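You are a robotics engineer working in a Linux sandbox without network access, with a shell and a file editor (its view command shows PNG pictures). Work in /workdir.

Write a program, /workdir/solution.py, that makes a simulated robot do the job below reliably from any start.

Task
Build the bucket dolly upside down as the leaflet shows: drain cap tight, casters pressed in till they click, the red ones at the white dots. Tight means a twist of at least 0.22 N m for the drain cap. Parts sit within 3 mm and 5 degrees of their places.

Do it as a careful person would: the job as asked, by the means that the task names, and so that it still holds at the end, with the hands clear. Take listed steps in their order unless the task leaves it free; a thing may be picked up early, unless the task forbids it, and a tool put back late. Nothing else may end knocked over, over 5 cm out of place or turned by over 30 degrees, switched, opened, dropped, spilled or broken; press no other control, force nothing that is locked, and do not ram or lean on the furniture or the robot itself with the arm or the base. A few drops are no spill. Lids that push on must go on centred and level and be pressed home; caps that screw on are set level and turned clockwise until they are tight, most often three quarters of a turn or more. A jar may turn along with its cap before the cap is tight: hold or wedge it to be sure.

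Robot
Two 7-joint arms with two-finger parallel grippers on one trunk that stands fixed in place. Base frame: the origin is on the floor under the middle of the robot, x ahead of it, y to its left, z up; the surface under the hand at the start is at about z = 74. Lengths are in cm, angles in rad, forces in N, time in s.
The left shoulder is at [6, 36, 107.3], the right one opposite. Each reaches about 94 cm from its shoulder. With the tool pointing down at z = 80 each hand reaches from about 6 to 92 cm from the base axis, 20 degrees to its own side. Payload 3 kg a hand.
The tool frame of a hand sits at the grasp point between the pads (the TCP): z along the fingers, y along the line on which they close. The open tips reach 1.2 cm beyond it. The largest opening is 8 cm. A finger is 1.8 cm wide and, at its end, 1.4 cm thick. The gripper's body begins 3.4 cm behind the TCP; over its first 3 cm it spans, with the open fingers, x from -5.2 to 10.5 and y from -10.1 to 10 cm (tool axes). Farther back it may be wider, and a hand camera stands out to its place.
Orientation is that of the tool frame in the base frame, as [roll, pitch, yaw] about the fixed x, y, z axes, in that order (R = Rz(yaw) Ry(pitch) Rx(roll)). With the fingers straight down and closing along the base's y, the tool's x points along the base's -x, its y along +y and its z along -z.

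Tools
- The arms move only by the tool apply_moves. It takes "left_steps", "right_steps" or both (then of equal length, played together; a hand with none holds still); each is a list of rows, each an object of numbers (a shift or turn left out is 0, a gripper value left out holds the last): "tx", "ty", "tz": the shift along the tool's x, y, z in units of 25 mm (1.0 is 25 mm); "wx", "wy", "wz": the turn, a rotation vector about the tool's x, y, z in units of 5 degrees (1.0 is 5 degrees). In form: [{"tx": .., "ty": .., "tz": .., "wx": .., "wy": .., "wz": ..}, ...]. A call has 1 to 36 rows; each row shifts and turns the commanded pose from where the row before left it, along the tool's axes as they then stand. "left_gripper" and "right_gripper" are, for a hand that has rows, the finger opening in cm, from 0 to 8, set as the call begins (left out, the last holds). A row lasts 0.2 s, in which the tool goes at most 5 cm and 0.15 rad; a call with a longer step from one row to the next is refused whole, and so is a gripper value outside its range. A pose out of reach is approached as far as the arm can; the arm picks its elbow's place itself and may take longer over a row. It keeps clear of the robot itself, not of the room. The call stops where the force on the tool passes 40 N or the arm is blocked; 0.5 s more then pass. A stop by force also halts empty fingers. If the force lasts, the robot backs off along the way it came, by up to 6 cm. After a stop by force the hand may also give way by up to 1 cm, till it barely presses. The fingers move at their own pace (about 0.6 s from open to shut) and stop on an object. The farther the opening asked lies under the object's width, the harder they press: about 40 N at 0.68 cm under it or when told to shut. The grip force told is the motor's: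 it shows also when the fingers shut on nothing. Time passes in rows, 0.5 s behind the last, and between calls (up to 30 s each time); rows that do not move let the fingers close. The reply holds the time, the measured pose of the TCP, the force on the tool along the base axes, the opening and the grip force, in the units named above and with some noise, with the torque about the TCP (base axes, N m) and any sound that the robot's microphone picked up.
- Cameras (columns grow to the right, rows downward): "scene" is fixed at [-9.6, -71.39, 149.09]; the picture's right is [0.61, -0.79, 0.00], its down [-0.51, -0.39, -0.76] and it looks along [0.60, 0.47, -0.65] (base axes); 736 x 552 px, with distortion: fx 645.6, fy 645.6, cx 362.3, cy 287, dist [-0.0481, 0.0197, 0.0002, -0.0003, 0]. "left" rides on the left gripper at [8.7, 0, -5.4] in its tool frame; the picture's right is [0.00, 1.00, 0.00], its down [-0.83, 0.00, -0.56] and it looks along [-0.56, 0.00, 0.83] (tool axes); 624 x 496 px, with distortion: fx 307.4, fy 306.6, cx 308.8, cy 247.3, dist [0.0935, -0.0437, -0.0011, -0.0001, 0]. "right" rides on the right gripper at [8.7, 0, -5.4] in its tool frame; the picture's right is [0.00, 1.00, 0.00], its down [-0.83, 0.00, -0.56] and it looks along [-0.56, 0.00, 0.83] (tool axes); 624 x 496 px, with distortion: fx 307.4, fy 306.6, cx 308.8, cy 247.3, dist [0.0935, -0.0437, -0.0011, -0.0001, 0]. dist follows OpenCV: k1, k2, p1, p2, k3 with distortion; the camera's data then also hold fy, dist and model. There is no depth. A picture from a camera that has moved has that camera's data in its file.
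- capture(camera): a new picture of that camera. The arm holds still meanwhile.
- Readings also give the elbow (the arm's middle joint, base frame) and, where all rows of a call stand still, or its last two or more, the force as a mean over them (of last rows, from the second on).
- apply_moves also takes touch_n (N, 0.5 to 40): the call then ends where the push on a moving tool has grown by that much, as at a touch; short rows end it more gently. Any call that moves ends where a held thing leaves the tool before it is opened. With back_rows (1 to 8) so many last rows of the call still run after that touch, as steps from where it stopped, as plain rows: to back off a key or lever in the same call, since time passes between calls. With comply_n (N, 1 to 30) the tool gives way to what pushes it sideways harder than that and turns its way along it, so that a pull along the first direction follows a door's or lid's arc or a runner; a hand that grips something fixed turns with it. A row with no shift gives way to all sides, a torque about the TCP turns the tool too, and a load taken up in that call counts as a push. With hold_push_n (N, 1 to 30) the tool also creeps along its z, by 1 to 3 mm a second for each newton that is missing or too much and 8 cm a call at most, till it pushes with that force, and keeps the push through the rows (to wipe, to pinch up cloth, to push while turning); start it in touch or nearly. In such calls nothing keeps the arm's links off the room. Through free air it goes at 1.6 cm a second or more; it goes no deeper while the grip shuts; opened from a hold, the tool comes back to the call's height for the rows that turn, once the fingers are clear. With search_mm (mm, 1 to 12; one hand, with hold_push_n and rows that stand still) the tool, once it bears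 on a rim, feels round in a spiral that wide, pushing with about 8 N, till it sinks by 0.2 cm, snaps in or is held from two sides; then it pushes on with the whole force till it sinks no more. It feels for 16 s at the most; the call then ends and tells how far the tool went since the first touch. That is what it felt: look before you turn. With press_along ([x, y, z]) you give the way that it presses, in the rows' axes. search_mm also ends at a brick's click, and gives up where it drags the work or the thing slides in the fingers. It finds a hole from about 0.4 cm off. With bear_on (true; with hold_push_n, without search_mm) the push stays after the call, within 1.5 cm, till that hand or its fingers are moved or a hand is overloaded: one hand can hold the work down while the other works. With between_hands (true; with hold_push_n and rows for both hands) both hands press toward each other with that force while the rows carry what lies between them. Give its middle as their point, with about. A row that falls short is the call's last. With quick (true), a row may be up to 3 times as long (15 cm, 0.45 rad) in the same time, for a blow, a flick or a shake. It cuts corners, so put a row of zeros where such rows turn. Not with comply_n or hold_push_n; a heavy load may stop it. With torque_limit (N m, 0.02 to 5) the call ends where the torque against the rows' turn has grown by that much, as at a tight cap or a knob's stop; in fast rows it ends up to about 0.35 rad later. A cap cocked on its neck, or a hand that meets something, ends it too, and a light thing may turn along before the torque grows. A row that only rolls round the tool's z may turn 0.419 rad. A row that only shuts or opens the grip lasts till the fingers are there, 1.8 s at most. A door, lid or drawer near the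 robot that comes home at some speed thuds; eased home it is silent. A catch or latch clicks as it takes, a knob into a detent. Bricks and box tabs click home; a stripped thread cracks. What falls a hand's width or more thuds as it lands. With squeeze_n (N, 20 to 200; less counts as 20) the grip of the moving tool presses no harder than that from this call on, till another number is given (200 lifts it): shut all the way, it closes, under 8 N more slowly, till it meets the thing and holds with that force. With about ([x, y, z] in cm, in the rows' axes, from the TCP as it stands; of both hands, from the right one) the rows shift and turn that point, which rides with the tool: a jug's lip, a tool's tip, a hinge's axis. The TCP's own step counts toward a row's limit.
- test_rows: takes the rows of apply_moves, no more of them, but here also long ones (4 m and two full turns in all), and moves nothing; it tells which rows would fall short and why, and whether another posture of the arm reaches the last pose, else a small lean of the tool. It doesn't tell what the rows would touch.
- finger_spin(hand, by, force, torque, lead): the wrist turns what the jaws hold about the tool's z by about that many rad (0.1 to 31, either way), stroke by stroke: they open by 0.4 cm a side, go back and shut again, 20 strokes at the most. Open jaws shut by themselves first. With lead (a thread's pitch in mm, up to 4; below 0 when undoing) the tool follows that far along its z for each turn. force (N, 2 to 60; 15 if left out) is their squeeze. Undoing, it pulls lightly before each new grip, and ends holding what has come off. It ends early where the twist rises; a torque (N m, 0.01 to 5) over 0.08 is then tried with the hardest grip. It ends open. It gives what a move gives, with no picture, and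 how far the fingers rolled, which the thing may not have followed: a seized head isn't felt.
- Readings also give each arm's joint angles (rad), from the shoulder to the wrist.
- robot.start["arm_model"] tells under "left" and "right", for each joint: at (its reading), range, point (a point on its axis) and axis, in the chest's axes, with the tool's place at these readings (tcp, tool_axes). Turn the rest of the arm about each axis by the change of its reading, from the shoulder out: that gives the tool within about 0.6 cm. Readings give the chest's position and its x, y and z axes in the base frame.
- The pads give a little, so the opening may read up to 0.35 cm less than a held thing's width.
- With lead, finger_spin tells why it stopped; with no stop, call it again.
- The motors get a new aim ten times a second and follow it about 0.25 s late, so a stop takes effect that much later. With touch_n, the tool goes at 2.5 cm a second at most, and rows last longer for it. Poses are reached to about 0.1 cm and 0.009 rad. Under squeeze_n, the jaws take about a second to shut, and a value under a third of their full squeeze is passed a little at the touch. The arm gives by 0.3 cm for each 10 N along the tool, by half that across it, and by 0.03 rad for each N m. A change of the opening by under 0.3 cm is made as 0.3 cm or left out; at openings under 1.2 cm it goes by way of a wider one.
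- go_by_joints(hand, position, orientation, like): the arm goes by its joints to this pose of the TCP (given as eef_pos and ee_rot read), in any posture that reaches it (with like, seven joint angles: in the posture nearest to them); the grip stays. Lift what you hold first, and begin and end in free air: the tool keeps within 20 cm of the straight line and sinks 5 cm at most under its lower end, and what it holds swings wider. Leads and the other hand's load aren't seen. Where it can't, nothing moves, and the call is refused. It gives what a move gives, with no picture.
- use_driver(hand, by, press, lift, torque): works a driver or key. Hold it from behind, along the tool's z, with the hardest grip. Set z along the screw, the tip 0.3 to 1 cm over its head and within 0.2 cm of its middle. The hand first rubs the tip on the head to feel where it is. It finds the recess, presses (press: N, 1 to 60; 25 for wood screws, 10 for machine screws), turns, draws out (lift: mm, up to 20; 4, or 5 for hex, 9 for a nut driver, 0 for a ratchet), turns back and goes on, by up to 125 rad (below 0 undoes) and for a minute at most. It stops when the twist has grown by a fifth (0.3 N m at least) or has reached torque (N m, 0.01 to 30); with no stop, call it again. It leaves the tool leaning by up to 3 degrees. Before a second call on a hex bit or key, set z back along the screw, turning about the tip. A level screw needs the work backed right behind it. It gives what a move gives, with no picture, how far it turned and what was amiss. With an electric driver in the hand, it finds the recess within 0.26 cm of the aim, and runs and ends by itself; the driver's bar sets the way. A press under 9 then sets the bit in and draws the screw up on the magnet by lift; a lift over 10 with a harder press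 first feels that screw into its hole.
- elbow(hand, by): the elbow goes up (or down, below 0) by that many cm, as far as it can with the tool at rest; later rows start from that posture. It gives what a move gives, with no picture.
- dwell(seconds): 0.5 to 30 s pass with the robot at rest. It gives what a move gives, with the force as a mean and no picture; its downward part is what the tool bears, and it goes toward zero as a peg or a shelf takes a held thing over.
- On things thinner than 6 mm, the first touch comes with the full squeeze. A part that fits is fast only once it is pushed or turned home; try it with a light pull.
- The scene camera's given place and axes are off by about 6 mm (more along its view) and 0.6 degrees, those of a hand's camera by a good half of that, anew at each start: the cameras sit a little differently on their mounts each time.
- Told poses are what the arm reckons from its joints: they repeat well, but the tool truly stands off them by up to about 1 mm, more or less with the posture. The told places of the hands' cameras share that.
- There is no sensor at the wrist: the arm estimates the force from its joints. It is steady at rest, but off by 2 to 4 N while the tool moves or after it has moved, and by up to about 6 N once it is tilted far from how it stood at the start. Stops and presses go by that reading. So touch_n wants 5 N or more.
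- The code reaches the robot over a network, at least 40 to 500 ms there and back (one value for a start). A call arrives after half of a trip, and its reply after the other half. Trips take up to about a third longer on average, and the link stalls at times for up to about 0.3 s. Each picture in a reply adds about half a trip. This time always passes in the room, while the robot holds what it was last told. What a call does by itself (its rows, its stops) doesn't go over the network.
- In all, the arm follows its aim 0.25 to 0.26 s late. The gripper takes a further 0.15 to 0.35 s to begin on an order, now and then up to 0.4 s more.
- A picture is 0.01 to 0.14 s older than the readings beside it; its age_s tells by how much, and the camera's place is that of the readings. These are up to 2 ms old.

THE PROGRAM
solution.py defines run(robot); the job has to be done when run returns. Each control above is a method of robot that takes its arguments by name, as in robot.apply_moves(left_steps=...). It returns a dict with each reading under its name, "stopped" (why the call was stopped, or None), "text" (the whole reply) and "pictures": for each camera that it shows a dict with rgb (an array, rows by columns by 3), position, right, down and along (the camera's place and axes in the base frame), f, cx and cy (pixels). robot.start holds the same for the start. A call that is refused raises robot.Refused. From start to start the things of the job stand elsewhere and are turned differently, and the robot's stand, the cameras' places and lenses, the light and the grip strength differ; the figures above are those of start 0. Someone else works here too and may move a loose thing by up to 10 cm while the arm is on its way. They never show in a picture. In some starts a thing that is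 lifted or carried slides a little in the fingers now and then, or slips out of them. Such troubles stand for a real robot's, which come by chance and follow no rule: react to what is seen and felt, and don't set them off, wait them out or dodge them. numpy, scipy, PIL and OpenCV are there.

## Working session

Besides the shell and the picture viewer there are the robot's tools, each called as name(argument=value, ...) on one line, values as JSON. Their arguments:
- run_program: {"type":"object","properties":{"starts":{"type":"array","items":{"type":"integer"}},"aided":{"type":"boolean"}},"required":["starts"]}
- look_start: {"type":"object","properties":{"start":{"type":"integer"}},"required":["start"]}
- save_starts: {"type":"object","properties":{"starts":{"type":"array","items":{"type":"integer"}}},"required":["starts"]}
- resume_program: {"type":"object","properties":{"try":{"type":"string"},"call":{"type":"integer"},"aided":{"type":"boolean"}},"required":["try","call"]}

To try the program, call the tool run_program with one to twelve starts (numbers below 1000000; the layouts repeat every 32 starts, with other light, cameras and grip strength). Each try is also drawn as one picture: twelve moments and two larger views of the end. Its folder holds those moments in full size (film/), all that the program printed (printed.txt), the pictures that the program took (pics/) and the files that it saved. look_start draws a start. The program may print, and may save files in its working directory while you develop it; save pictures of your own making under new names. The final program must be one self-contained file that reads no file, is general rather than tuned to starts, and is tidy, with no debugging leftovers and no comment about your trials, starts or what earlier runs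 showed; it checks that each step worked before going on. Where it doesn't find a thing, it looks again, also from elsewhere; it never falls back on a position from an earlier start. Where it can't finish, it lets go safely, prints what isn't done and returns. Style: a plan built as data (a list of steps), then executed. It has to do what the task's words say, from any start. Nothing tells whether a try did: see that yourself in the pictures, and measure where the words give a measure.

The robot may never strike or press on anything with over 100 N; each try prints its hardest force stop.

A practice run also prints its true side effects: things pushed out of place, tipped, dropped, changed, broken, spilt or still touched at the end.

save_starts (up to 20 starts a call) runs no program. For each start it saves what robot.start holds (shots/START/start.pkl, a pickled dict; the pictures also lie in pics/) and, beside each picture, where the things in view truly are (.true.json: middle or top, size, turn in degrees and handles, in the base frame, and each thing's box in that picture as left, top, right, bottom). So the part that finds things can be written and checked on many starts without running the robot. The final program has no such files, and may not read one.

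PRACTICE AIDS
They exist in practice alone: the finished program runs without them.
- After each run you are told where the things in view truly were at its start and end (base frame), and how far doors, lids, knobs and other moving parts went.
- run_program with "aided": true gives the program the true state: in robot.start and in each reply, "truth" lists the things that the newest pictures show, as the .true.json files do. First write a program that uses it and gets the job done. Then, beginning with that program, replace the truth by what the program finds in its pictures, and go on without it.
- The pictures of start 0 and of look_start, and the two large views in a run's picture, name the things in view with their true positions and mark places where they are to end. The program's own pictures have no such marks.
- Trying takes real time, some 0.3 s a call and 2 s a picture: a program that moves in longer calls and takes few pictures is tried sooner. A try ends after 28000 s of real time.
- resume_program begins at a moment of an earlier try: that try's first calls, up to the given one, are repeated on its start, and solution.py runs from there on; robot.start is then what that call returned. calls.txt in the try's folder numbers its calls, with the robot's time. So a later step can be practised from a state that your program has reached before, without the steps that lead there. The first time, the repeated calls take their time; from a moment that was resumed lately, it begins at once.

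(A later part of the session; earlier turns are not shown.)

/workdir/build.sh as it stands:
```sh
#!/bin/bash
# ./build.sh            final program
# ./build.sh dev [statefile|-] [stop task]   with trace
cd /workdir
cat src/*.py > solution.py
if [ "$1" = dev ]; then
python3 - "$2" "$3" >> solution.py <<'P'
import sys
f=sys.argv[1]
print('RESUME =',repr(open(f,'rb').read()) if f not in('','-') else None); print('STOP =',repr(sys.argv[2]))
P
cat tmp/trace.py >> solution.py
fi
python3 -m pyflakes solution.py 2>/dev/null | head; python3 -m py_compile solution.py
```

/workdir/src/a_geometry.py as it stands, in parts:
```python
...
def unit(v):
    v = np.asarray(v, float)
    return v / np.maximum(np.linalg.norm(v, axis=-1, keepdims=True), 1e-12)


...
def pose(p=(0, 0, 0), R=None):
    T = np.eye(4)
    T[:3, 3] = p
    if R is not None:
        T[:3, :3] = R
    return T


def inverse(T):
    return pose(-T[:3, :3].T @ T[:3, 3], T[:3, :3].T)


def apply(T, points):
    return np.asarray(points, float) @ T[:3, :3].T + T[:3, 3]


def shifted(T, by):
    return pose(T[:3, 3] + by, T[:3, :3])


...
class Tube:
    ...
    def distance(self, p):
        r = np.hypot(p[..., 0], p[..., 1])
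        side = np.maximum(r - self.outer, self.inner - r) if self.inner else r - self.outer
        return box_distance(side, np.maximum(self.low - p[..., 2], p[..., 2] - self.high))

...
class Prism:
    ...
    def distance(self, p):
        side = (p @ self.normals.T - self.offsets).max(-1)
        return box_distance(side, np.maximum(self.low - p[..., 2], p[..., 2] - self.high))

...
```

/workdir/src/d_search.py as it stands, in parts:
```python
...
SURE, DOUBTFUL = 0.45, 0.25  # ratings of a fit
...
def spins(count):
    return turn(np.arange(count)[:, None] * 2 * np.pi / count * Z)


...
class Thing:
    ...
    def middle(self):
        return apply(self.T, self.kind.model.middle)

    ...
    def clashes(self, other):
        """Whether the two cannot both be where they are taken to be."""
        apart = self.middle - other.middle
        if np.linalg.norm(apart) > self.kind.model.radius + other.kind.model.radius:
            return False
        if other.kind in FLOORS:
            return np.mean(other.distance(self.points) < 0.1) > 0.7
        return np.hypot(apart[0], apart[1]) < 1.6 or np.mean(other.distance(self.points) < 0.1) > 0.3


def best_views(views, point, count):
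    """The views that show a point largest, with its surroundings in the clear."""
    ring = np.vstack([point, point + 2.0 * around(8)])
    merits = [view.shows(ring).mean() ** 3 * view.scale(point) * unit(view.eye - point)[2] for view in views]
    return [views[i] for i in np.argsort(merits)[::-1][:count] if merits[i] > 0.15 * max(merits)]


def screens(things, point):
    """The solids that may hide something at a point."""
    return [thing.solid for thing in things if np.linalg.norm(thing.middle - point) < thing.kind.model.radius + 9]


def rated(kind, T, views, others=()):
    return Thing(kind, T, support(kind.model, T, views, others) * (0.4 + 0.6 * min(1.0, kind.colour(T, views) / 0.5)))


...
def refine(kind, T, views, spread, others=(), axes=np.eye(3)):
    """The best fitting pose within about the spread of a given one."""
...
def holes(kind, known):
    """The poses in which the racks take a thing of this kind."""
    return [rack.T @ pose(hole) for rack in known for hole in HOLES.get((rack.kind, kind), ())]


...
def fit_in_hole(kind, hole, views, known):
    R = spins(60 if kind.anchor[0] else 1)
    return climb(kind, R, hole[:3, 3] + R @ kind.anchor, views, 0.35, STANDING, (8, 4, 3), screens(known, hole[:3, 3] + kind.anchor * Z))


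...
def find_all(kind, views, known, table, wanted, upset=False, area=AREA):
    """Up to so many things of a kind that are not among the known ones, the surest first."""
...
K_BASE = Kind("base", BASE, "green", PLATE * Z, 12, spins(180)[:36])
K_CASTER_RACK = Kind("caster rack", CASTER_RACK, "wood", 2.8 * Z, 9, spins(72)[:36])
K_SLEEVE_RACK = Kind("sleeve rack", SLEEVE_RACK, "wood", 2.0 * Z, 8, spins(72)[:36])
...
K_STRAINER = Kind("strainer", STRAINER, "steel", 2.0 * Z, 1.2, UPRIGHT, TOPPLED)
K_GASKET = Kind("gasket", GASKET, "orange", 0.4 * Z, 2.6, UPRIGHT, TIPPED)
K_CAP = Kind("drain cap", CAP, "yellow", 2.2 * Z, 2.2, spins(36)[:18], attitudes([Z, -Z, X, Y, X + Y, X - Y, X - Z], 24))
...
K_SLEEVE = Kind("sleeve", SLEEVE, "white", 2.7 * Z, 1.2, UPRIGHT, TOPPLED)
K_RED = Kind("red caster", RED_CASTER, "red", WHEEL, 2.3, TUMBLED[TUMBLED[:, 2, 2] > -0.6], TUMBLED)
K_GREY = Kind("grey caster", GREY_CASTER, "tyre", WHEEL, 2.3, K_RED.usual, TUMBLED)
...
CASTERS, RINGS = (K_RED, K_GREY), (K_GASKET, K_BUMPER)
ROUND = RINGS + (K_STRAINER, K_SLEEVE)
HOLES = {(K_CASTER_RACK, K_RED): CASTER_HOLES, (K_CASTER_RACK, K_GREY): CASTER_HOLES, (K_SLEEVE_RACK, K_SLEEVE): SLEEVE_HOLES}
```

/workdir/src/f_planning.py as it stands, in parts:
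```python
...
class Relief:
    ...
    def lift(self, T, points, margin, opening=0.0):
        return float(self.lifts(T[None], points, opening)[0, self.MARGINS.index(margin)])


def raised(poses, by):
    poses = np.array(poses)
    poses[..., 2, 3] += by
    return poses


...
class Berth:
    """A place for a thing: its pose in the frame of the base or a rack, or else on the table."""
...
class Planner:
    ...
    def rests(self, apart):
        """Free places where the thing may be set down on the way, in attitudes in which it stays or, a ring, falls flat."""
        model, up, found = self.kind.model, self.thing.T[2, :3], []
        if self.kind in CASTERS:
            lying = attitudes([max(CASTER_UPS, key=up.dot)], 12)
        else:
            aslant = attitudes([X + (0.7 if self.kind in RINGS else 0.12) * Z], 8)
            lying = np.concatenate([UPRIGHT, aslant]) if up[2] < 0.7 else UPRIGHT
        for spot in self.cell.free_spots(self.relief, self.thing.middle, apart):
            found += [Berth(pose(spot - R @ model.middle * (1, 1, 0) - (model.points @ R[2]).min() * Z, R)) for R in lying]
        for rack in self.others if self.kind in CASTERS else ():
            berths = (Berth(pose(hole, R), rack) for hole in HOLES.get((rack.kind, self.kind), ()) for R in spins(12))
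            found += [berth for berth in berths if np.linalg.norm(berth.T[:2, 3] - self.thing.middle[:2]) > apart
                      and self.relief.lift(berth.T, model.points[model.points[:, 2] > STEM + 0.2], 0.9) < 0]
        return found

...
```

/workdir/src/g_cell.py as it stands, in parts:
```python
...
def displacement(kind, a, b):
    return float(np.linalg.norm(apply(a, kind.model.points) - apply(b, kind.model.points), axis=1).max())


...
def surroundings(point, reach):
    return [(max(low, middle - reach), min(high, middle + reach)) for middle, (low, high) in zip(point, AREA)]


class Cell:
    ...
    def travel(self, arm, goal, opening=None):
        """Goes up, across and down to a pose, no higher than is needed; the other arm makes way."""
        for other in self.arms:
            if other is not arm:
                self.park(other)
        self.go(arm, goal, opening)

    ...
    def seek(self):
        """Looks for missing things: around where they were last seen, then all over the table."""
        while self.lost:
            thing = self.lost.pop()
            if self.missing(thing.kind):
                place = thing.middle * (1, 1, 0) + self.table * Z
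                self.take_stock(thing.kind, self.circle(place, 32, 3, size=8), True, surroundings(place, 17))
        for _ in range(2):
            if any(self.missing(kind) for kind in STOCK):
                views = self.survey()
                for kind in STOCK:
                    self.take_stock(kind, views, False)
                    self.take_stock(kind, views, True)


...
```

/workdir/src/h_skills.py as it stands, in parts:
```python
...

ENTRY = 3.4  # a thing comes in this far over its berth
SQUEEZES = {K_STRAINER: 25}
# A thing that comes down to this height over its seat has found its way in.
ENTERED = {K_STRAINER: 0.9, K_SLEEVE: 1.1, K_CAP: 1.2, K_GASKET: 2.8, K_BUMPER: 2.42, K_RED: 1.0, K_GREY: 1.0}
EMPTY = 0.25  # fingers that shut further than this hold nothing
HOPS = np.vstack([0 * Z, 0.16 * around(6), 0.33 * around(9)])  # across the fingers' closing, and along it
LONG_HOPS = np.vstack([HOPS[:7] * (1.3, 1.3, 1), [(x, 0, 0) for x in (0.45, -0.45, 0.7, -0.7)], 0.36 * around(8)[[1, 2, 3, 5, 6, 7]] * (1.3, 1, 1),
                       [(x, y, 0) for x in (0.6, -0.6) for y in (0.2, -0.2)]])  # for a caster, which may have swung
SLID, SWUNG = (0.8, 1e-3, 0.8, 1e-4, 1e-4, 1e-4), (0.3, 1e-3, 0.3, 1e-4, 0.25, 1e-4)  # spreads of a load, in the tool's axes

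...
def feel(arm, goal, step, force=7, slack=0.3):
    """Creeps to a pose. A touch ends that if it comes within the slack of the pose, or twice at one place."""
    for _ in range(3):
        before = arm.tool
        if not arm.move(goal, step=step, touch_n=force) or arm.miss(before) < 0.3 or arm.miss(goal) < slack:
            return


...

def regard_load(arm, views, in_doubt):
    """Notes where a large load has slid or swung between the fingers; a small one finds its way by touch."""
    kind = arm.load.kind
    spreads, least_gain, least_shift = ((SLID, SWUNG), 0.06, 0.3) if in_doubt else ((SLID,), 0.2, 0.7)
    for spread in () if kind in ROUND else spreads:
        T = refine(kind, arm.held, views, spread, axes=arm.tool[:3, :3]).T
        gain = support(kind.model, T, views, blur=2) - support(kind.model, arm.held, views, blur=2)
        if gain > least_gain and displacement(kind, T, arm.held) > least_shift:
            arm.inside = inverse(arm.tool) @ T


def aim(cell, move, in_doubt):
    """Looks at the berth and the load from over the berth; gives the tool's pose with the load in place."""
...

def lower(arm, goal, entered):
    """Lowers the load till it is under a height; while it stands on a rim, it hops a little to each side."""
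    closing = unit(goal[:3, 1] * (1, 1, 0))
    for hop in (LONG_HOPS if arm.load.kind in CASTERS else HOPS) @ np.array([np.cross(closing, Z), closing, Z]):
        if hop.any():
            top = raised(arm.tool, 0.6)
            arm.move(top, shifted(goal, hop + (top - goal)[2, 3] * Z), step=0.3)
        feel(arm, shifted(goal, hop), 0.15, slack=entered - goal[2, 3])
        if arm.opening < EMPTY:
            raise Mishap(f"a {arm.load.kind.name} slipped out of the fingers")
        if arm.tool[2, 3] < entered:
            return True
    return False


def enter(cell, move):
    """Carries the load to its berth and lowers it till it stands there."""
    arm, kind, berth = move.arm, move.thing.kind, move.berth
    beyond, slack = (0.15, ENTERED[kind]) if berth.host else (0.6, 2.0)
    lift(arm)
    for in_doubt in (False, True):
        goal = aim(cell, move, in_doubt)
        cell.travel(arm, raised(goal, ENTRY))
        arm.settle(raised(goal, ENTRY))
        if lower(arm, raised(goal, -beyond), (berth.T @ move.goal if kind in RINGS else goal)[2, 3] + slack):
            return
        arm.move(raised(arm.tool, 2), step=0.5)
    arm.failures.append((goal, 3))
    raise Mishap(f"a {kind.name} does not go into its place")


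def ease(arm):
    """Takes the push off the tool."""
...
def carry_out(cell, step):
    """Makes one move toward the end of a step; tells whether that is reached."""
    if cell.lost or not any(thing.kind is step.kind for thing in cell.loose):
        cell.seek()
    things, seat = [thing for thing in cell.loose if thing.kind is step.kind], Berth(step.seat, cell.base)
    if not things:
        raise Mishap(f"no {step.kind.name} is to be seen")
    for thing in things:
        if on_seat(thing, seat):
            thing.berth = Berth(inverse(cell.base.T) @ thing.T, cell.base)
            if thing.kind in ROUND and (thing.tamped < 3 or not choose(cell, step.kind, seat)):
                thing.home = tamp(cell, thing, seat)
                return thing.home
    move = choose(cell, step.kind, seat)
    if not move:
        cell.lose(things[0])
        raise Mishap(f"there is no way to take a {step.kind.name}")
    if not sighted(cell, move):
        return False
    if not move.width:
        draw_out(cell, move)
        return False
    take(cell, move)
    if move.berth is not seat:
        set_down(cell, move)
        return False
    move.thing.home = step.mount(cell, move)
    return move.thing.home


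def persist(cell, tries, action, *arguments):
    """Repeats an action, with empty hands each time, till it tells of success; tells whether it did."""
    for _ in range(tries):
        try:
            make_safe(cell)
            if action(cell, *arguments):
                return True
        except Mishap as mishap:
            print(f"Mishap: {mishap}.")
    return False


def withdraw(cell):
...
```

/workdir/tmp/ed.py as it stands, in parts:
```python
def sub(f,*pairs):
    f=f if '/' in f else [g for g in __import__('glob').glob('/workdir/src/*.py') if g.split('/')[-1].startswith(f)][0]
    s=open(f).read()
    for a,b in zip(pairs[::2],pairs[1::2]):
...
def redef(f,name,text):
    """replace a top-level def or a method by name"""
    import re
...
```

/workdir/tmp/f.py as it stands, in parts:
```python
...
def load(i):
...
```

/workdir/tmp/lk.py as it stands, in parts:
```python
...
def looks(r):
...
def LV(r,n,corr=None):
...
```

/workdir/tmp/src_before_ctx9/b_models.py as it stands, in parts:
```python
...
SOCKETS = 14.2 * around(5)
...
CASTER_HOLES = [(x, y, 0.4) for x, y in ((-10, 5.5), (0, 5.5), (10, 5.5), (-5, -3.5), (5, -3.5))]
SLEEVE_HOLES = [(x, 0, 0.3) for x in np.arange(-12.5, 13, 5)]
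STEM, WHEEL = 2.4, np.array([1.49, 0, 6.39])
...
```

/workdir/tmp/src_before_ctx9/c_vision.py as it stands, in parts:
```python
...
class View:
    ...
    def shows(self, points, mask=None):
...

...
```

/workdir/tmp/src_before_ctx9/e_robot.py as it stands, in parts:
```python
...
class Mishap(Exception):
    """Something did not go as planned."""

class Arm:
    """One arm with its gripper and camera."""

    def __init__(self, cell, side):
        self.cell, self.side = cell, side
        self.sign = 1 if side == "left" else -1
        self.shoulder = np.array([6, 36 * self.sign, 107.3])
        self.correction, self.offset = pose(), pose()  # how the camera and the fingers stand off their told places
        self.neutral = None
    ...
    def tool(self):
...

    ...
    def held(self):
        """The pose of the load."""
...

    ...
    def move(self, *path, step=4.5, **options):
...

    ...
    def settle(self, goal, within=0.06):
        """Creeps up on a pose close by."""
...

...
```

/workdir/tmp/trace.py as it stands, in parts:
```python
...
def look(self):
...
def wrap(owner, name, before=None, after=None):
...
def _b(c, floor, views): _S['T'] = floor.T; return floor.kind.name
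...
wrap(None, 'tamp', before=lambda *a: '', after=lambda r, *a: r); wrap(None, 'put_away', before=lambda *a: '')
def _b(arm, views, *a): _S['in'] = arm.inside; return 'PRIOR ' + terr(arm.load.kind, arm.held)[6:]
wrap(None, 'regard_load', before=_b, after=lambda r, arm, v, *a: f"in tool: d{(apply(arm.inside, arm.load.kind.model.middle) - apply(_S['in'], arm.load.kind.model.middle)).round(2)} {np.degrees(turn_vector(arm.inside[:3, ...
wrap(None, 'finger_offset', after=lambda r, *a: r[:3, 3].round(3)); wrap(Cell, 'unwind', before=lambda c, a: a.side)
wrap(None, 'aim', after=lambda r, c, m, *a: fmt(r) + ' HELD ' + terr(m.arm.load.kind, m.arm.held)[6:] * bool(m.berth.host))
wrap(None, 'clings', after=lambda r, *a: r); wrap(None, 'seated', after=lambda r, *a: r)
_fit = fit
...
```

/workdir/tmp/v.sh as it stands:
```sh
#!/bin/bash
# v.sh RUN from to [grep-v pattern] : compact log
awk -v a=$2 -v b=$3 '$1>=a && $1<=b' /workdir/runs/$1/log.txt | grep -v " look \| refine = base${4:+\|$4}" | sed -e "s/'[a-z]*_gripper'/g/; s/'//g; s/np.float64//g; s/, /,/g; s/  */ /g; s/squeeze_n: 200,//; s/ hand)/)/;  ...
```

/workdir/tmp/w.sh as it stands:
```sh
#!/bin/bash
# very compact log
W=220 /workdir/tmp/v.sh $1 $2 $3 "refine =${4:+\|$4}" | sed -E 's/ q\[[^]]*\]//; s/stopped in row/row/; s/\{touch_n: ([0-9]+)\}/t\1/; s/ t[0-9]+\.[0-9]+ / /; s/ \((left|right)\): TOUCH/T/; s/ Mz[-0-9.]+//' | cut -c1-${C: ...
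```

```bash
cd /workdir; cat > tmp/ih3.py <<'E'
import sys; sys.path.insert(0,'/workdir/tmp')
from lk import *
np.set_printoptions(precision=2,suppress=True,linewidth=200)
for f in sorted(glob.glob('/workdir/runs/02[0249]*/looks.pkl')):
    run=f.split('/')[-2]
    for n,l in looks(run).items():
        if l['load'] and 'cap' in l['load'][0]:
            v=LV(run,n);t=v.load;ax=v.tool[:3,:3];ins=l['load'][1]
            tr=[q for q in l['truth'] if 'cap' in q['name'] and np.linalg.norm(t.middle-q['centre'])<4]
            f=refine(t.kind,t.T,[v],(0.6,0.05,0.7,0.02,0.15,0.02),axes=ax);r0=rated(t.kind,t.T,[v]).rating
            g=refine(t.kind,t.T,[v],(0.08,0.05,0.08,0.015,0.015,0.015),axes=ax)
            print(run[:3],run[9:],n,f"ln{np.degrees(np.arcsin(np.hypot(*ins[:2,2]))):.0f}",f'r {r0:.2f} near {g.rating:.2f} far {f.rating:.2f} d{np.linalg.norm((f.T-t.T)[:2,3]):.2f} dz{(f.T-t.T)[2,3]:.2f}',*(('prior',(t.middle-tr[0]['centre'])@ax,'fit',(f.middle-tr[0]['centre'])@ax) if tr else ()))
E
OMP_NUM_THREADS=1 python3 tmp/ih3.py;  tmp/w.sh 029_start16 503 548 | cut -c1-110
```

```text
020 0 139 ln0 r 0.41 near 0.68 far 0.68 d0.02 dz0.07
020 1 116 ln0 r 0.55 near 0.67 far 0.64 d0.08 dz0.08
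020 3 90 ln0 r 0.28 near 0.53 far 0.57 d0.05 dz0.08 prior [0.04 0.13 0.06] fit [ 0.02  0.12 -0.02]
022 4 115 ln0 r 0.40 near 0.67 far 0.69 d0.02 dz0.08
022 5 129 ln0 r 0.43 near 0.63 far 0.66 d0.11 dz0.10
022 6 118 ln0 r 0.41 near 0.74 far 0.74 d0.05 dz-0.03
022 7 118 ln0 r 0.45 near 0.63 far 0.63 d0.05 dz0.00
022 8 121 ln0 r 0.58 near 0.62 far 0.61 d0.02 dz0.01
022 9 125 ln0 r 0.53 near 0.65 far 0.66 d0.04 dz-0.01
024 10 131 ln0 r 0.43 near 0.66 far 0.65 d0.07 dz0.13
024 11 136 ln0 r 0.49 near 0.51 far 0.60 d0.06 dz0.13
024 12 118 ln0 r 0.47 near 0.69 far 0.70 d0.05 dz0.03
024 13 117 ln0 r 0.59 near 0.73 far 0.74 d0.03 dz0.05
024 14 144 ln0 r 0.40 near 0.58 far 0.60 d0.06 dz0.08
024 15 118 ln0 r 0.50 near 0.56 far 0.58 d0.03 dz0.04
029 16 147 ln0 r 0.45 near 0.58 far 0.63 d0.05 dz0.12
029 17 137 ln0 r 0.49 near 0.57 far 0.59 d0.08 dz0.09
029 18 119 ln0 r 0.46 near 0.64 far 0.67 d0.06 dz-0.00
029 19 139 ln0 r 0.19 near 0.53 far 0.58 d0.11 dz0.24
029 20 115 ln0 r 0.55 near 0.65 far 0.66 d0.04 dz0.07
 503 . l8 t20 p[63.87,24.83,83.95] F[1.9,0.1,-1.1] w2.74 
 504 . l9 p[55.39,4.54,91.05] F[0.4,1.6,-0.6] w2.74 
 505 regard_load: PRIOR d[0.03,0.05,1.16] tilt1 yaw-94.0
 505 regard_load = in tool: d[-0.83 0. 1.91] [ 0. 0. -0.]
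 505 refit = [69.12,-0.04,74.0] up[0.0,0.0,1.0] yaw-3.6 s0.80
 505 aim = [58.13,8.31,87.03] up[-0.0,-0.0,-1.0] yaw86.4 HELD d[-0.02,-0.78,-0.76] tilt1 yaw-94.0
 506 . l5 p[58.07,8.29,90.4] F[0.0,-0.7,0.3] w2.74 
 507 . l1 p[58.12,8.15,90.36] F[-0.5,0.4,0.0] w2.74 
 508 . l24 t7 p[58.15,8.17,88.69] F[1.0,0.4,2.9] w2.74 row 14T 
 509 . l13 t7 p[58.17,8.12,88.68] F[0.8,0.4,2.7] w2.74 row 4T 
 510 . l3 p[58.01,8.05,89.24] F[1.2,0.2,-0.9] w2.74 
 511 . l16 t7 p[58.07,7.98,88.67] F[1.1,0.5,1.4] w2.74 row 7T 
 512 . l13 t7 p[58.1,7.93,88.65] F[0.9,0.4,2.2] w2.74 row 5T 
 513 . l3 p[58.29,8.16,89.28] F[0.8,-0.2,-0.3] w2.74 
 514 . l17 t7 p[58.2,8.13,88.64] F[1.0,1.1,2.6] w2.74 row 8T 
 515 . l12 t7 p[58.21,8.08,88.62] F[1.1,0.6,2.5] w2.74 row 5T 
 516 . l3 p[58.25,8.35,89.22] F[1.4,0.1,1.0] w2.74 
 517 . l16 t7 p[58.26,8.29,88.64] F[2.2,1.8,3.6] w2.74 row 7T 
 518 . l12 t7 p[58.29,8.26,88.62] F[2.0,2.2,2.6] w2.74 row 4T 
 519 . l3 p[58.16,8.48,89.25] F[1.9,1.8,0.6] w2.74 
 520 . l17 t7 p[58.15,8.49,88.62] F[0.9,2.2,3.7] w2.74 row 7T 
 521 . l12 t7 p[58.14,8.42,88.58] F[1.4,2.0,2.4] w2.74 row 4T 
 522 . l3 p[57.9,8.4,89.16] F[0.7,1.6,-0.9] w2.74 
 523 . l16 t7 p[57.93,8.27,88.6] F[-1.1,0.8,2.2] w2.74 row 7T 
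 524 . l12 t7 p[57.96,8.23,88.58] F[-0.2,0.1,2.8] w2.74 row 4T 
 525 . l3 p[57.84,8.17,89.15] F[0.3,1.0,-0.7] w2.74 
 526 . l16 t7 p[57.88,8.18,88.6] F[-0.1,0.0,2.7] w2.74 row 8T 
 527 . l12 t7 p[57.88,8.17,88.59] F[0.1,-0.1,3.1] w2.74 row 4T 
 528 . l4 p[57.99,7.77,89.17] F[-0.1,0.9,-0.1] w2.74 
 529 . l16 t7 p[58.07,7.69,88.56] F[-0.5,1.0,1.6] w2.74 row 8T 
 530 . l12 t7 p[58.12,7.77,88.57] F[-0.2,0.8,1.1] w2.74 row 4T 
 531 . l5 p[58.03,8.6,89.11] F[1.6,-0.6,-0.4] w2.74 
 532 . l16 t7 p[58.16,8.58,87.76] F[0.9,0.1,1.1] w2.74 row 14T 
 533 . l5 p[58.16,8.57,87.76] F[0.2,0.2,6.0] w2.74 
 534 . l5 p[58.19,8.5,87.75] F[-0.8,0.2,11.9] w2.74 
 535 . l5 p[58.2,8.47,87.74] F[-1.6,-1.2,15.9] w2.74 
 536 . l5 p[58.23,8.35,87.68] F[-1.4,-2.4,18.9] w2.74 
 537 . l5 p[58.28,8.28,87.64] F[-1.2,-3.2,22.2] w2.74 
 538 . l5 p[58.31,8.16,87.61] F[-1.6,-4.7,26.3] w2.74 
 539 . l5 p[58.3,8.02,87.54] F[-1.4,-5.7,28.7] w2.77 
 540 . l5 p[58.31,7.93,87.41] F[-0.5,-8.1,31.4] w2.77 
 541 . l5 p[58.32,7.83,87.29] F[-1.1,-9.6,32.8] w2.77 
 542 . l5 p[58.22,8.24,85.31] F[-3.7,-3.4,24.0] w2.77 
 543 . l4 p[58.19,8.47,85.36] F[2.3,-3.6,4.8] w2.77 
 544 . l1 p[58.13,8.55,85.4] F[1.3,-2.8,1.1] w2.77 
 545 . l1 {g: 4.3} p[58.15,8.62,85.39] F[1.5,-1.0,0.6] w4.26 
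 546 . l5 p[58.14,8.64,88.93] F[1.2,1.0,-0.6] w4.26 heard: thud,thud heard: thud,thud
 546 MISHAP a red caster did not click
 546 carry_out: ===== red caster into socket 3 real 1359s cpu 143s
 546 sighted: red caster at [58.1 7.8 81.4] right cost 0.5 w3.00/4.30 lean 0,0 -> base [58.2 9. 78.5]
 547 . l14 p[55.88,59.95,109.92] F[0.9,0.1,-1.7] w4.26 
 548 . r17 {g: 4.3} p[58.23,7.74,89.43] F[-0.4,0.1,0.5] w4.26 
```

```bash
cd /workdir; for r in 029_start18 029_start19 029_start20; do n=$(grep -n "carry_out: ===== drain cap" runs/$r/log.txt | head -1 | awk '{print $2}'); tmp/w.sh $r $((n+6)) $((n+17)) | cut -c1-120 | grep -A5 "aim ="; done; cat src/a* | sed -n 1,75p
```

```text
 119 aim = [52.95,-1.23,80.93] up[-0.0,-0.0,-1.0] yaw-150.2 HELD 
 120 . r3 p[53.03,-1.22,84.23] F[0.9,0.1,-0.7] w4.12 
 121 . r24 t7 p[53.09,-1.2,81.58] F[1.1,-0.9,-1.3] w4.12 row 21T 
 122 . r1 {g: 5.48} p[53.09,-1.19,81.58] F[1.2,-0.8,-1.1] w5.51 
 123 . r12 p[53.09,-1.21,81.56] F[1.2,-2.8,-0.7] w5.51 
 124 . r1 p[52.94,-1.29,81.58] F[1.2,-2.2,-0.9] w5.51 
 139 aim = [57.82,-11.03,80.85] up[-0.0,-0.0,-1.0] yaw-150.0 HELD 
 140 . r3 p[57.83,-10.99,84.1] F[-0.2,-0.8,-0.6] w4.05 
 141 . r1 p[57.82,-10.96,84.09] F[-0.2,-0.7,-0.5] w4.05 
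 142 . r24 t7 p[57.82,-10.89,81.35] F[0.6,-0.9,0.1] w4.05 row 21T 
 143 . r1 {g: 5.48} p[57.82,-10.89,81.35] F[0.5,-0.9,0.7] w5.43 
 144 . r12 p[57.9,-10.88,81.33] F[0.5,-1.1,-0.6] w5.43 
 115 aim = [62.86,-6.17,80.84] up[0.0,-0.0,-1.0] yaw-149.9 HELD 
 116 . r3 p[62.9,-6.15,84.21] F[0.8,-0.1,0.2] w4.09 
 117 . r24 t7 p[62.95,-6.15,81.46] F[0.5,-0.3,0.1] w4.09 row 22T 
 118 . r1 {g: 5.48} p[62.95,-6.15,81.46] F[0.5,-0.3,-0.1] w5.49 
 119 . r12 p[62.92,-6.12,81.44] F[0.7,0.2,0.0] w5.49 
 120 . r1 p[62.85,-6.2,81.46] F[0.5,1.0,0.4] w5.49 
import itertools
from dataclasses import dataclass
from functools import cache, cached_property

import cv2
import numpy as np
from scipy import ndimage
from scipy.spatial.transform import Rotation

# ------------------------------------------------------------------ poses (4 x 4, lengths in cm)

X, Y, Z = np.eye(3)


def unit(v):
    v = np.asarray(v, float)
    return v / np.maximum(np.linalg.norm(v, axis=-1, keepdims=True), 1e-12)


def turn(vector):
    return Rotation.from_rotvec(vector).as_matrix()


def turn_vector(R):
    return Rotation.from_matrix(R).as_rotvec()


def pose(p=(0, 0, 0), R=None):
    T = np.eye(4)
    T[:3, 3] = p
    if R is not None:
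        T[:3, :3] = R
    return T


def inverse(T):
    return pose(-T[:3, :3].T @ T[:3, 3], T[:3, :3].T)


def apply(T, points):
    return np.asarray(points, float) @ T[:3, :3].T + T[:3, 3]


def shifted(T, by):
    return pose(T[:3, 3] + by, T[:3, :3])


def angle_between(a, b):
    return float(np.arccos(np.clip(unit(a) @ unit(b), -1, 1)))


def aligning(a, b):
    """The smallest rotation that takes direction a to direction b."""
    axis = np.cross(a, b)
    if np.linalg.norm(axis) < 1e-6:
        axis = np.cross(a, X if abs(a[0]) < 0.9 else Y)
    return turn(unit(axis) * angle_between(a, b))


def stood(T, p):
    """A pose set upright at a place, in the yaw that it has."""
    return pose(p, aligning(T[:3, 2], Z) @ T[:3, :3])


def around(count):
    a = np.arange(count) * 2 * np.pi / count
    return np.stack([np.cos(a), np.sin(a), 0 * a], 1)


# ------------------------------------------------------------------ solids and models

SKIN = 0.015  # solids are taken this much smaller when they hide things, so none hides its own rim


def slab(start, way, low, high):
```

```bash
cd /workdir; cp -r src tmp/src_before_ctx10; cat > tmp/e1.py <<'E'
import sys; sys.path.insert(0,'/workdir/tmp')
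from ed import *
sub('d', '''        return np.hypot(apart[0], apart[1]) < 1.6 or np.mean(other.distance(self.points) < 0.1) > 0.3''',
'''        stacked = other.home and other.kind is not self.kind  # mounted parts share their axis with those that follow
        return np.hypot(apart[0], apart[1]) < 1.6 and not stacked or np.mean(other.distance(self.points) < 0.1) > 0.3''',
'''    """The poses in which the racks take a thing of this kind."""''', '''    """The poses in which the racks and the base take a thing of this kind."""''',
'R = spins(60 if kind.anchor[0] else 1)', 'R = spins(1 if kind in ROUND else 60)',
'''HOLES = {(K_CASTER_RACK, K_RED): CASTER_HOLES, (K_CASTER_RACK, K_GREY): CASTER_HOLES, (K_SLEEVE_RACK, K_SLEEVE): SLEEVE_HOLES}''',
'''HOLES = {(K_CASTER_RACK, K_RED): CASTER_HOLES, (K_CASTER_RACK, K_GREY): CASTER_HOLES, (K_SLEEVE_RACK, K_SLEEVE): SLEEVE_HOLES,
         (K_BASE, K_STRAINER): [3.95 * Z], (K_BASE, K_CAP): [4.85 * Z], (K_BASE, K_SLEEVE): SOCKETS + 3.95 * Z,
         (K_BASE, K_RED): SOCKETS + 4.7 * Z, (K_BASE, K_GREY): SOCKETS + 4.7 * Z}''')
sub('f', '''        for rack in self.others if self.kind in CASTERS else ():
            berths = (Berth(pose(hole, R), rack) for hole in HOLES.get((rack.kind, self.kind), ()) for R in spins(12))''',
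'''        for rack in [other for other in self.others if other.kind is K_CASTER_RACK and self.kind in CASTERS]:
            berths = (Berth(pose(hole, R), rack) for hole in CASTER_HOLES for R in spins(12))''')
sub('e', '''class Arm:''', '''class Impasse(Mishap):
    """A mishap that another try would not mend."""


class Arm:''')
sub('h', '''SLID, SWUNG = (0.8, 1e-3, 0.8, 1e-4, 1e-4, 1e-4), (0.3, 1e-3, 0.3, 1e-4, 0.25, 1e-4)  # spreads of a load, in the tool's axes''',
'''# Spreads of a load in the tool's axes: as it was taken, slid along the pads, and rolled between them.
FIRM, SLID, ROLLED = (0.08, 0.05, 0.08, 0.015, 0.015, 0.015), (0.6, 0.05, 0.7, 0.02, 0.15, 0.02), (0.6, 0.15, 0.7, 0.12, 0.15, 0.12)''',
'regard_load(arm, views, in_doubt)\n        cell.refit', 'regard_load(cell, arm, views, in_doubt)\n        cell.refit',
'''    if cell.lost or not any(thing.kind is step.kind for thing in cell.loose):
        cell.seek()
''','''    for _ in range(2):
        if cell.lost or not any(thing.kind is step.kind for thing in cell.loose):
            cell.seek()
''', 'raise Mishap(f"no {step.kind.name} is to be seen")', 'raise Impasse(f"no {step.kind.name} is to be seen")',
'''            print(f"Mishap: {mishap}.")
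''','''            print(f"Mishap: {mishap}.")
            if isinstance(mishap, Impasse):
                break
''')
redef('h','regard_load','''
def regard_load(cell, arm, views, in_doubt=False):
    """Notes where a large load has slid or swung between the fingers; a small one finds its way by touch."""
    kind = arm.load.kind
    if kind in ROUND:
        return
    others, loose = screens(cell.things, arm.held[:3, 3]), ROLLED if kind in CASTERS and abs(arm.inside[1, 1]) < 0.9 else SLID
    near, far = (refine(kind, arm.held, views, spread, others, arm.tool[:3, :3]) for spread in (FIRM, loose))
    likelier = far.rating > max(near.rating + 0.08 * (not in_doubt), DOUBTFUL) or far.rating > SURE + 0.1
    if likelier and displacement(kind, far.T, arm.held) > 0.2:
        arm.inside = inverse(arm.tool) @ far.T
''')
redef('h','lower','''
def lower(arm, goal, entered):
    """Lowers the load till it is under a height; while it stands on a rim, it hops a little to each side."""
    closing, caster = unit(goal[:3, 1] * (1, 1, 0)), arm.load.kind in CASTERS
    for hop in (LONG_HOPS if caster else HOPS) @ np.array([np.cross(closing, Z), closing, Z]):
        if hop.any():
            top = raised(arm.tool, 0.6)
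            arm.move(top, shifted(goal, hop + (top - goal)[2, 3] * Z), step=0.3)
        feel(arm, shifted(goal, hop), 0.15, slack=entered - goal[2, 3])
        if arm.opening < EMPTY:
            raise Mishap(f"a {arm.load.kind.name} slipped out of the fingers")
        if arm.tool[2, 3] < entered:
            return True
        if caster and abs((arm.tool - goal)[2, 3] - BEYOND - STEM) > 0.45:  # the stem stands on something else than the rim
            break
    return False


def in_hole(cell, arm, berth):
    """Whether the held caster's stem went down its hole and not beside it."""
    regard_load(cell, arm, [arm.look()])
    return np.linalg.norm((arm.held - berth.T)[:2, 3]) < 1.0
''')
redef('h','enter','''
def enter(cell, move):
    """Carries the load to its berth and lowers it till it stands there."""
    arm, kind, berth = move.arm, move.thing.kind, move.berth
    beyond, slack = (BEYOND, ENTERED[kind]) if berth.host else (0.6, 2.0)
    lift(arm)
    for in_doubt in (False, True) + (True,) * (kind in CASTERS):
        goal = aim(cell, move, in_doubt)
        cell.travel(arm, raised(goal, ENTRY))
        arm.settle(raised(goal, ENTRY))
        if lower(arm, raised(goal, -beyond), (berth.T @ move.goal if kind in RINGS else goal)[2, 3] + slack):
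            if kind not in CASTERS or not berth.host or in_hole(cell, arm, berth):
                return
        arm.move(raised(arm.tool, 2.5), step=0.5)
    arm.failures.append((goal, 3))
    raise Mishap(f"a {kind.name} does not go into its place")
''')
sub('h','''ENTRY = 3.4  # a thing comes in this far over its berth
''','''ENTRY, BEYOND = 3.4, 0.15  # a thing comes in this far over its berth, and is aimed this far under it
''')
sub('/workdir/tmp/trace.py', "def _b(arm, views, *a): _S['in']", "def _b(c, arm, views, *a): _S['in']", "after=lambda r, arm, v, *a: f\"in tool", "after=lambda r, c, arm, v, *a: f\"in tool", "wrap(None, 'clings', ", "wrap(None, 'in_hole', after=lambda r, *a: r); wrap(None, 'clings', ")
E
python3 tmp/e1.py; ./build.sh dev; OMP_NUM_THREADS=1 timeout 500 python3 tmp/mock.py 0 1 2>&1 | tail -5; cat tmp/cs.py
```

```text
The dolly is built.
0 388 34.10237455368042
The dolly is built.
1 377 27.510168075561523
import sys; sys.path.insert(0,'/workdir/tmp')
from lk import *
np.set_printoptions(precision=2,suppress=True,linewidth=200)
class Rb:
    start={f'{h}_{k}':v for h,s in (('left',1),('right',-1)) for k,v in (('eef_pos',[56,60*s,110]),('ee_rot',[np.pi,0,np.pi]),('gripper_width',8),('joint angles',[0]*7))}
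def CS(run,n=None):
    f=sorted(glob.glob(f'/workdir/runs/{run}/state*.pkl'))[-1] if n is None else f'/workdir/runs/{run}/state{n:04d}.pkl'
    st=pickle.load(open(f,'rb'));c=Cell(Rb())
    c.things=[Thing(KINDS[k],T,r,b,h) for k,T,r,b,h in st['things']];c.base=c.things[0]
    for t in c.things: t.berth=None if t.berth is None else Berth(t.berth,c.base)
    c.note_span();c.step=[s for s in PLAN if s.task==st['task']][0];c.seat=Berth(c.step.seat,c.base)
    return c
lean=lambda T:int(np.degrees(np.arccos(-T[2,2].clip(-1,1))))
def mv(m): return f"{m.thing.kind.name} at {m.thing.middle.round(1)} {m.arm.side} cost {m.cost:.1f} w{m.width:.2f}/{m.wide:.2f} lean {lean(m.thing.T @ m.grasp)},{lean(m.berth.T @ m.goal)} -> {m.berth.host.kind.name if m.berth.host else 'table'} {m.berth.T[:3,3].round(1)}"
def top(c,marks=(),size=700):
    R=Relief(c.things,74.);h=R.grown[150:500,200:900,0]
    im=cv2.applyColorMap(((h-74).clip(0,14)/14*255).astype(np.uint8)[::-1,::-1].copy(),cv2.COLORMAP_TURBO)
    return im
if __name__=='__main__':
    ims=[]
    for r in sys.argv[1:]:
        c=CS(r);print(r,c.step.task,c.seat.T[:3,3],c.span)
        for t in c.loose:
            if t.kind is c.step.kind:
                P=Planner(c,t);print('  ',t.middle,t.T[:3,2],'take',P.take.min(1),'n',np.isfinite(P.take).sum(1),'covered',P.is_covered(),'seat',P.seat_options(c.seat)[0].min(1),'rests',len(P.rests(0)))
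        ims.append(lab(top(c),r))
    cv2.imwrite('/workdir/tmp/a.png',grid(ims,2))
```

```bash
cd /workdir; python3 - <<'E'
import sys; sys.path.insert(0,'/workdir/tmp')
from ed import *
sub('h','return np.linalg.norm((arm.held - berth.T)[:2, 3]) < 1.0','return np.linalg.norm((arm.held - berth.T)[:3, 3] * (1, 1, 0.7)) < 1.0')
E
./build.sh dev; cat > tmp/t1.py <<'E'
import sys; sys.path.insert(0,'/workdir/tmp')
from cs import *
import time
V=[LV('029_start13',n) for n in (108,110,112)]
print([(t.middle,round(t.rating,2)) for t in find_all(K_GASKET,V,V[0].things,74.,3,True,surroundings((68,-6),17))])
# false finds in the empty seats, and true finds of mounted things taken as lost
for run in ('029_start18','029_start19'):
    ns=list(looks(run));V=[LV(run,n) for n in ns[:8]+ns[8:20:3]];known=LV(run,ns[30]).things;base=known[0]
    for kind in (K_STRAINER,K_CAP,K_SLEEVE,K_RED,K_GREY):
        t=time.time();print(run,kind.name,[round(fit_in_hole(kind,h,best_views(V,apply(h,kind.anchor*Z),3),known).rating,2) for h in holes(kind,[base])],round(time.time()-t,1))
    for n in ns[30:]:
        v=LV(run,n)
        if v.load is None:
            out=[]
            for t in v.things:
                if t.home and v.shows(t.points).mean()>0.9 and t.kind not in RINGS and np.linalg.norm(t.middle-v.eye)<24 and (t.kind in CASTERS or not any(o.home and o.middle[2]>t.middle[2] and np.linalg.norm((o.middle-t.middle)[:2])<2 for o in v.things)):
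                    kn=[o for o in v.things if o is not t];h=min(holes(t.kind,[v.things[0]]),key=lambda h:np.linalg.norm((h-t.T)[:3,3]))
                    f=fit_in_hole(t.kind,h,[v],kn);out.append(f"{t.kind.name[:3]} {f.rating:.2f}{' CLASH '+str([o.kind.name for o in kn if f.clashes(o)]) if any(f.clashes(o) for o in kn) else ''}")
            if out: print(n,out,end='; ')
    print()
E
OMP_NUM_THREADS=1 python3 tmp/t1.py
```

```text
[(array([68.12, -6.21, 77.85]), np.float64(0.79))]
029_start18 strainer [np.float64(0.18)] 0.3
029_start18 drain cap [np.float64(0.08)] 0.2
029_start18 sleeve [np.float64(0.15), np.float64(0.12), np.float64(0.12), np.float64(0.16), np.float64(0.15)] 0.5
029_start18 red caster [np.float64(0.03), np.float64(0.03), np.float64(0.01), np.float64(0.03), np.float64(0.03)] 1.9
029_start18 grey caster [np.float64(0.03), np.float64(0.04), np.float64(0.02), np.float64(0.03), np.float64(0.03)] 1.4
111 ["str 0.62 CLASH ['gasket']"]; 174 ["str 0.00 CLASH ['drain cap']"]; 286 ['dra 0.54']; 397 ['dra 0.49', 'sle 0.69']; 399 ['dra 0.61']; 401 ['dra 0.60']; 404 ['sle 0.67']; 448 ['sle 0.67']; 450 ['sle 0.75']; 464 ['sle 0.81']; 495 ['sle 0.20']; 497 ['sle 0.18', 'sle 0.78']; 531 ['sle 0.73']; 533 ['sle 0.76']; 598 ["sle 0.00 CLASH ['grey caster']"]; 600 ["sle 0.13 CLASH ['grey caster']"]; 
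029_start19 strainer [np.float64(0.19)] 0.2
029_start19 drain cap [np.float64(0.08)] 0.1
029_start19 sleeve [np.float64(0.13), np.float64(0.13), np.float64(0.14), np.float64(0.17), np.float64(0.12)] 0.4
029_start19 red caster [np.float64(0.01), np.float64(0.03), np.float64(0.01), np.float64(0.02), np.float64(0.05)] 1.1
029_start19 grey caster [np.float64(0.01), np.float64(0.04), np.float64(0.02), np.float64(0.02), np.float64(0.03)] 1.0
118 ["str 0.56 CLASH ['gasket']"]; 120 ["str 0.52 CLASH ['gasket']"]; 122 ["str 0.63 CLASH ['gasket']"]; 127 ["str 0.61 CLASH ['gasket']"]; 129 ["str 0.65 CLASH ['gasket']"]; 131 ["str 0.54 CLASH ['gasket']"]; 193 ["str 0.00 CLASH ['drain cap']"]; 284 ['dra 0.51']; 345 ['dra 0.51']; 467 ['sle 0.21']; 469 ['sle 0.19']; 540 ["sle 0.17 CLASH ['grey caster']"]; 542 ['dra 0.58', "sle 0.23 CLASH ['grey caster']"]; 594 ['dra 0.60', "sle 0.00 CLASH ['grey caster']"]; 596 ["sle 0.15 CLASH ['grey caster']"]; 
```

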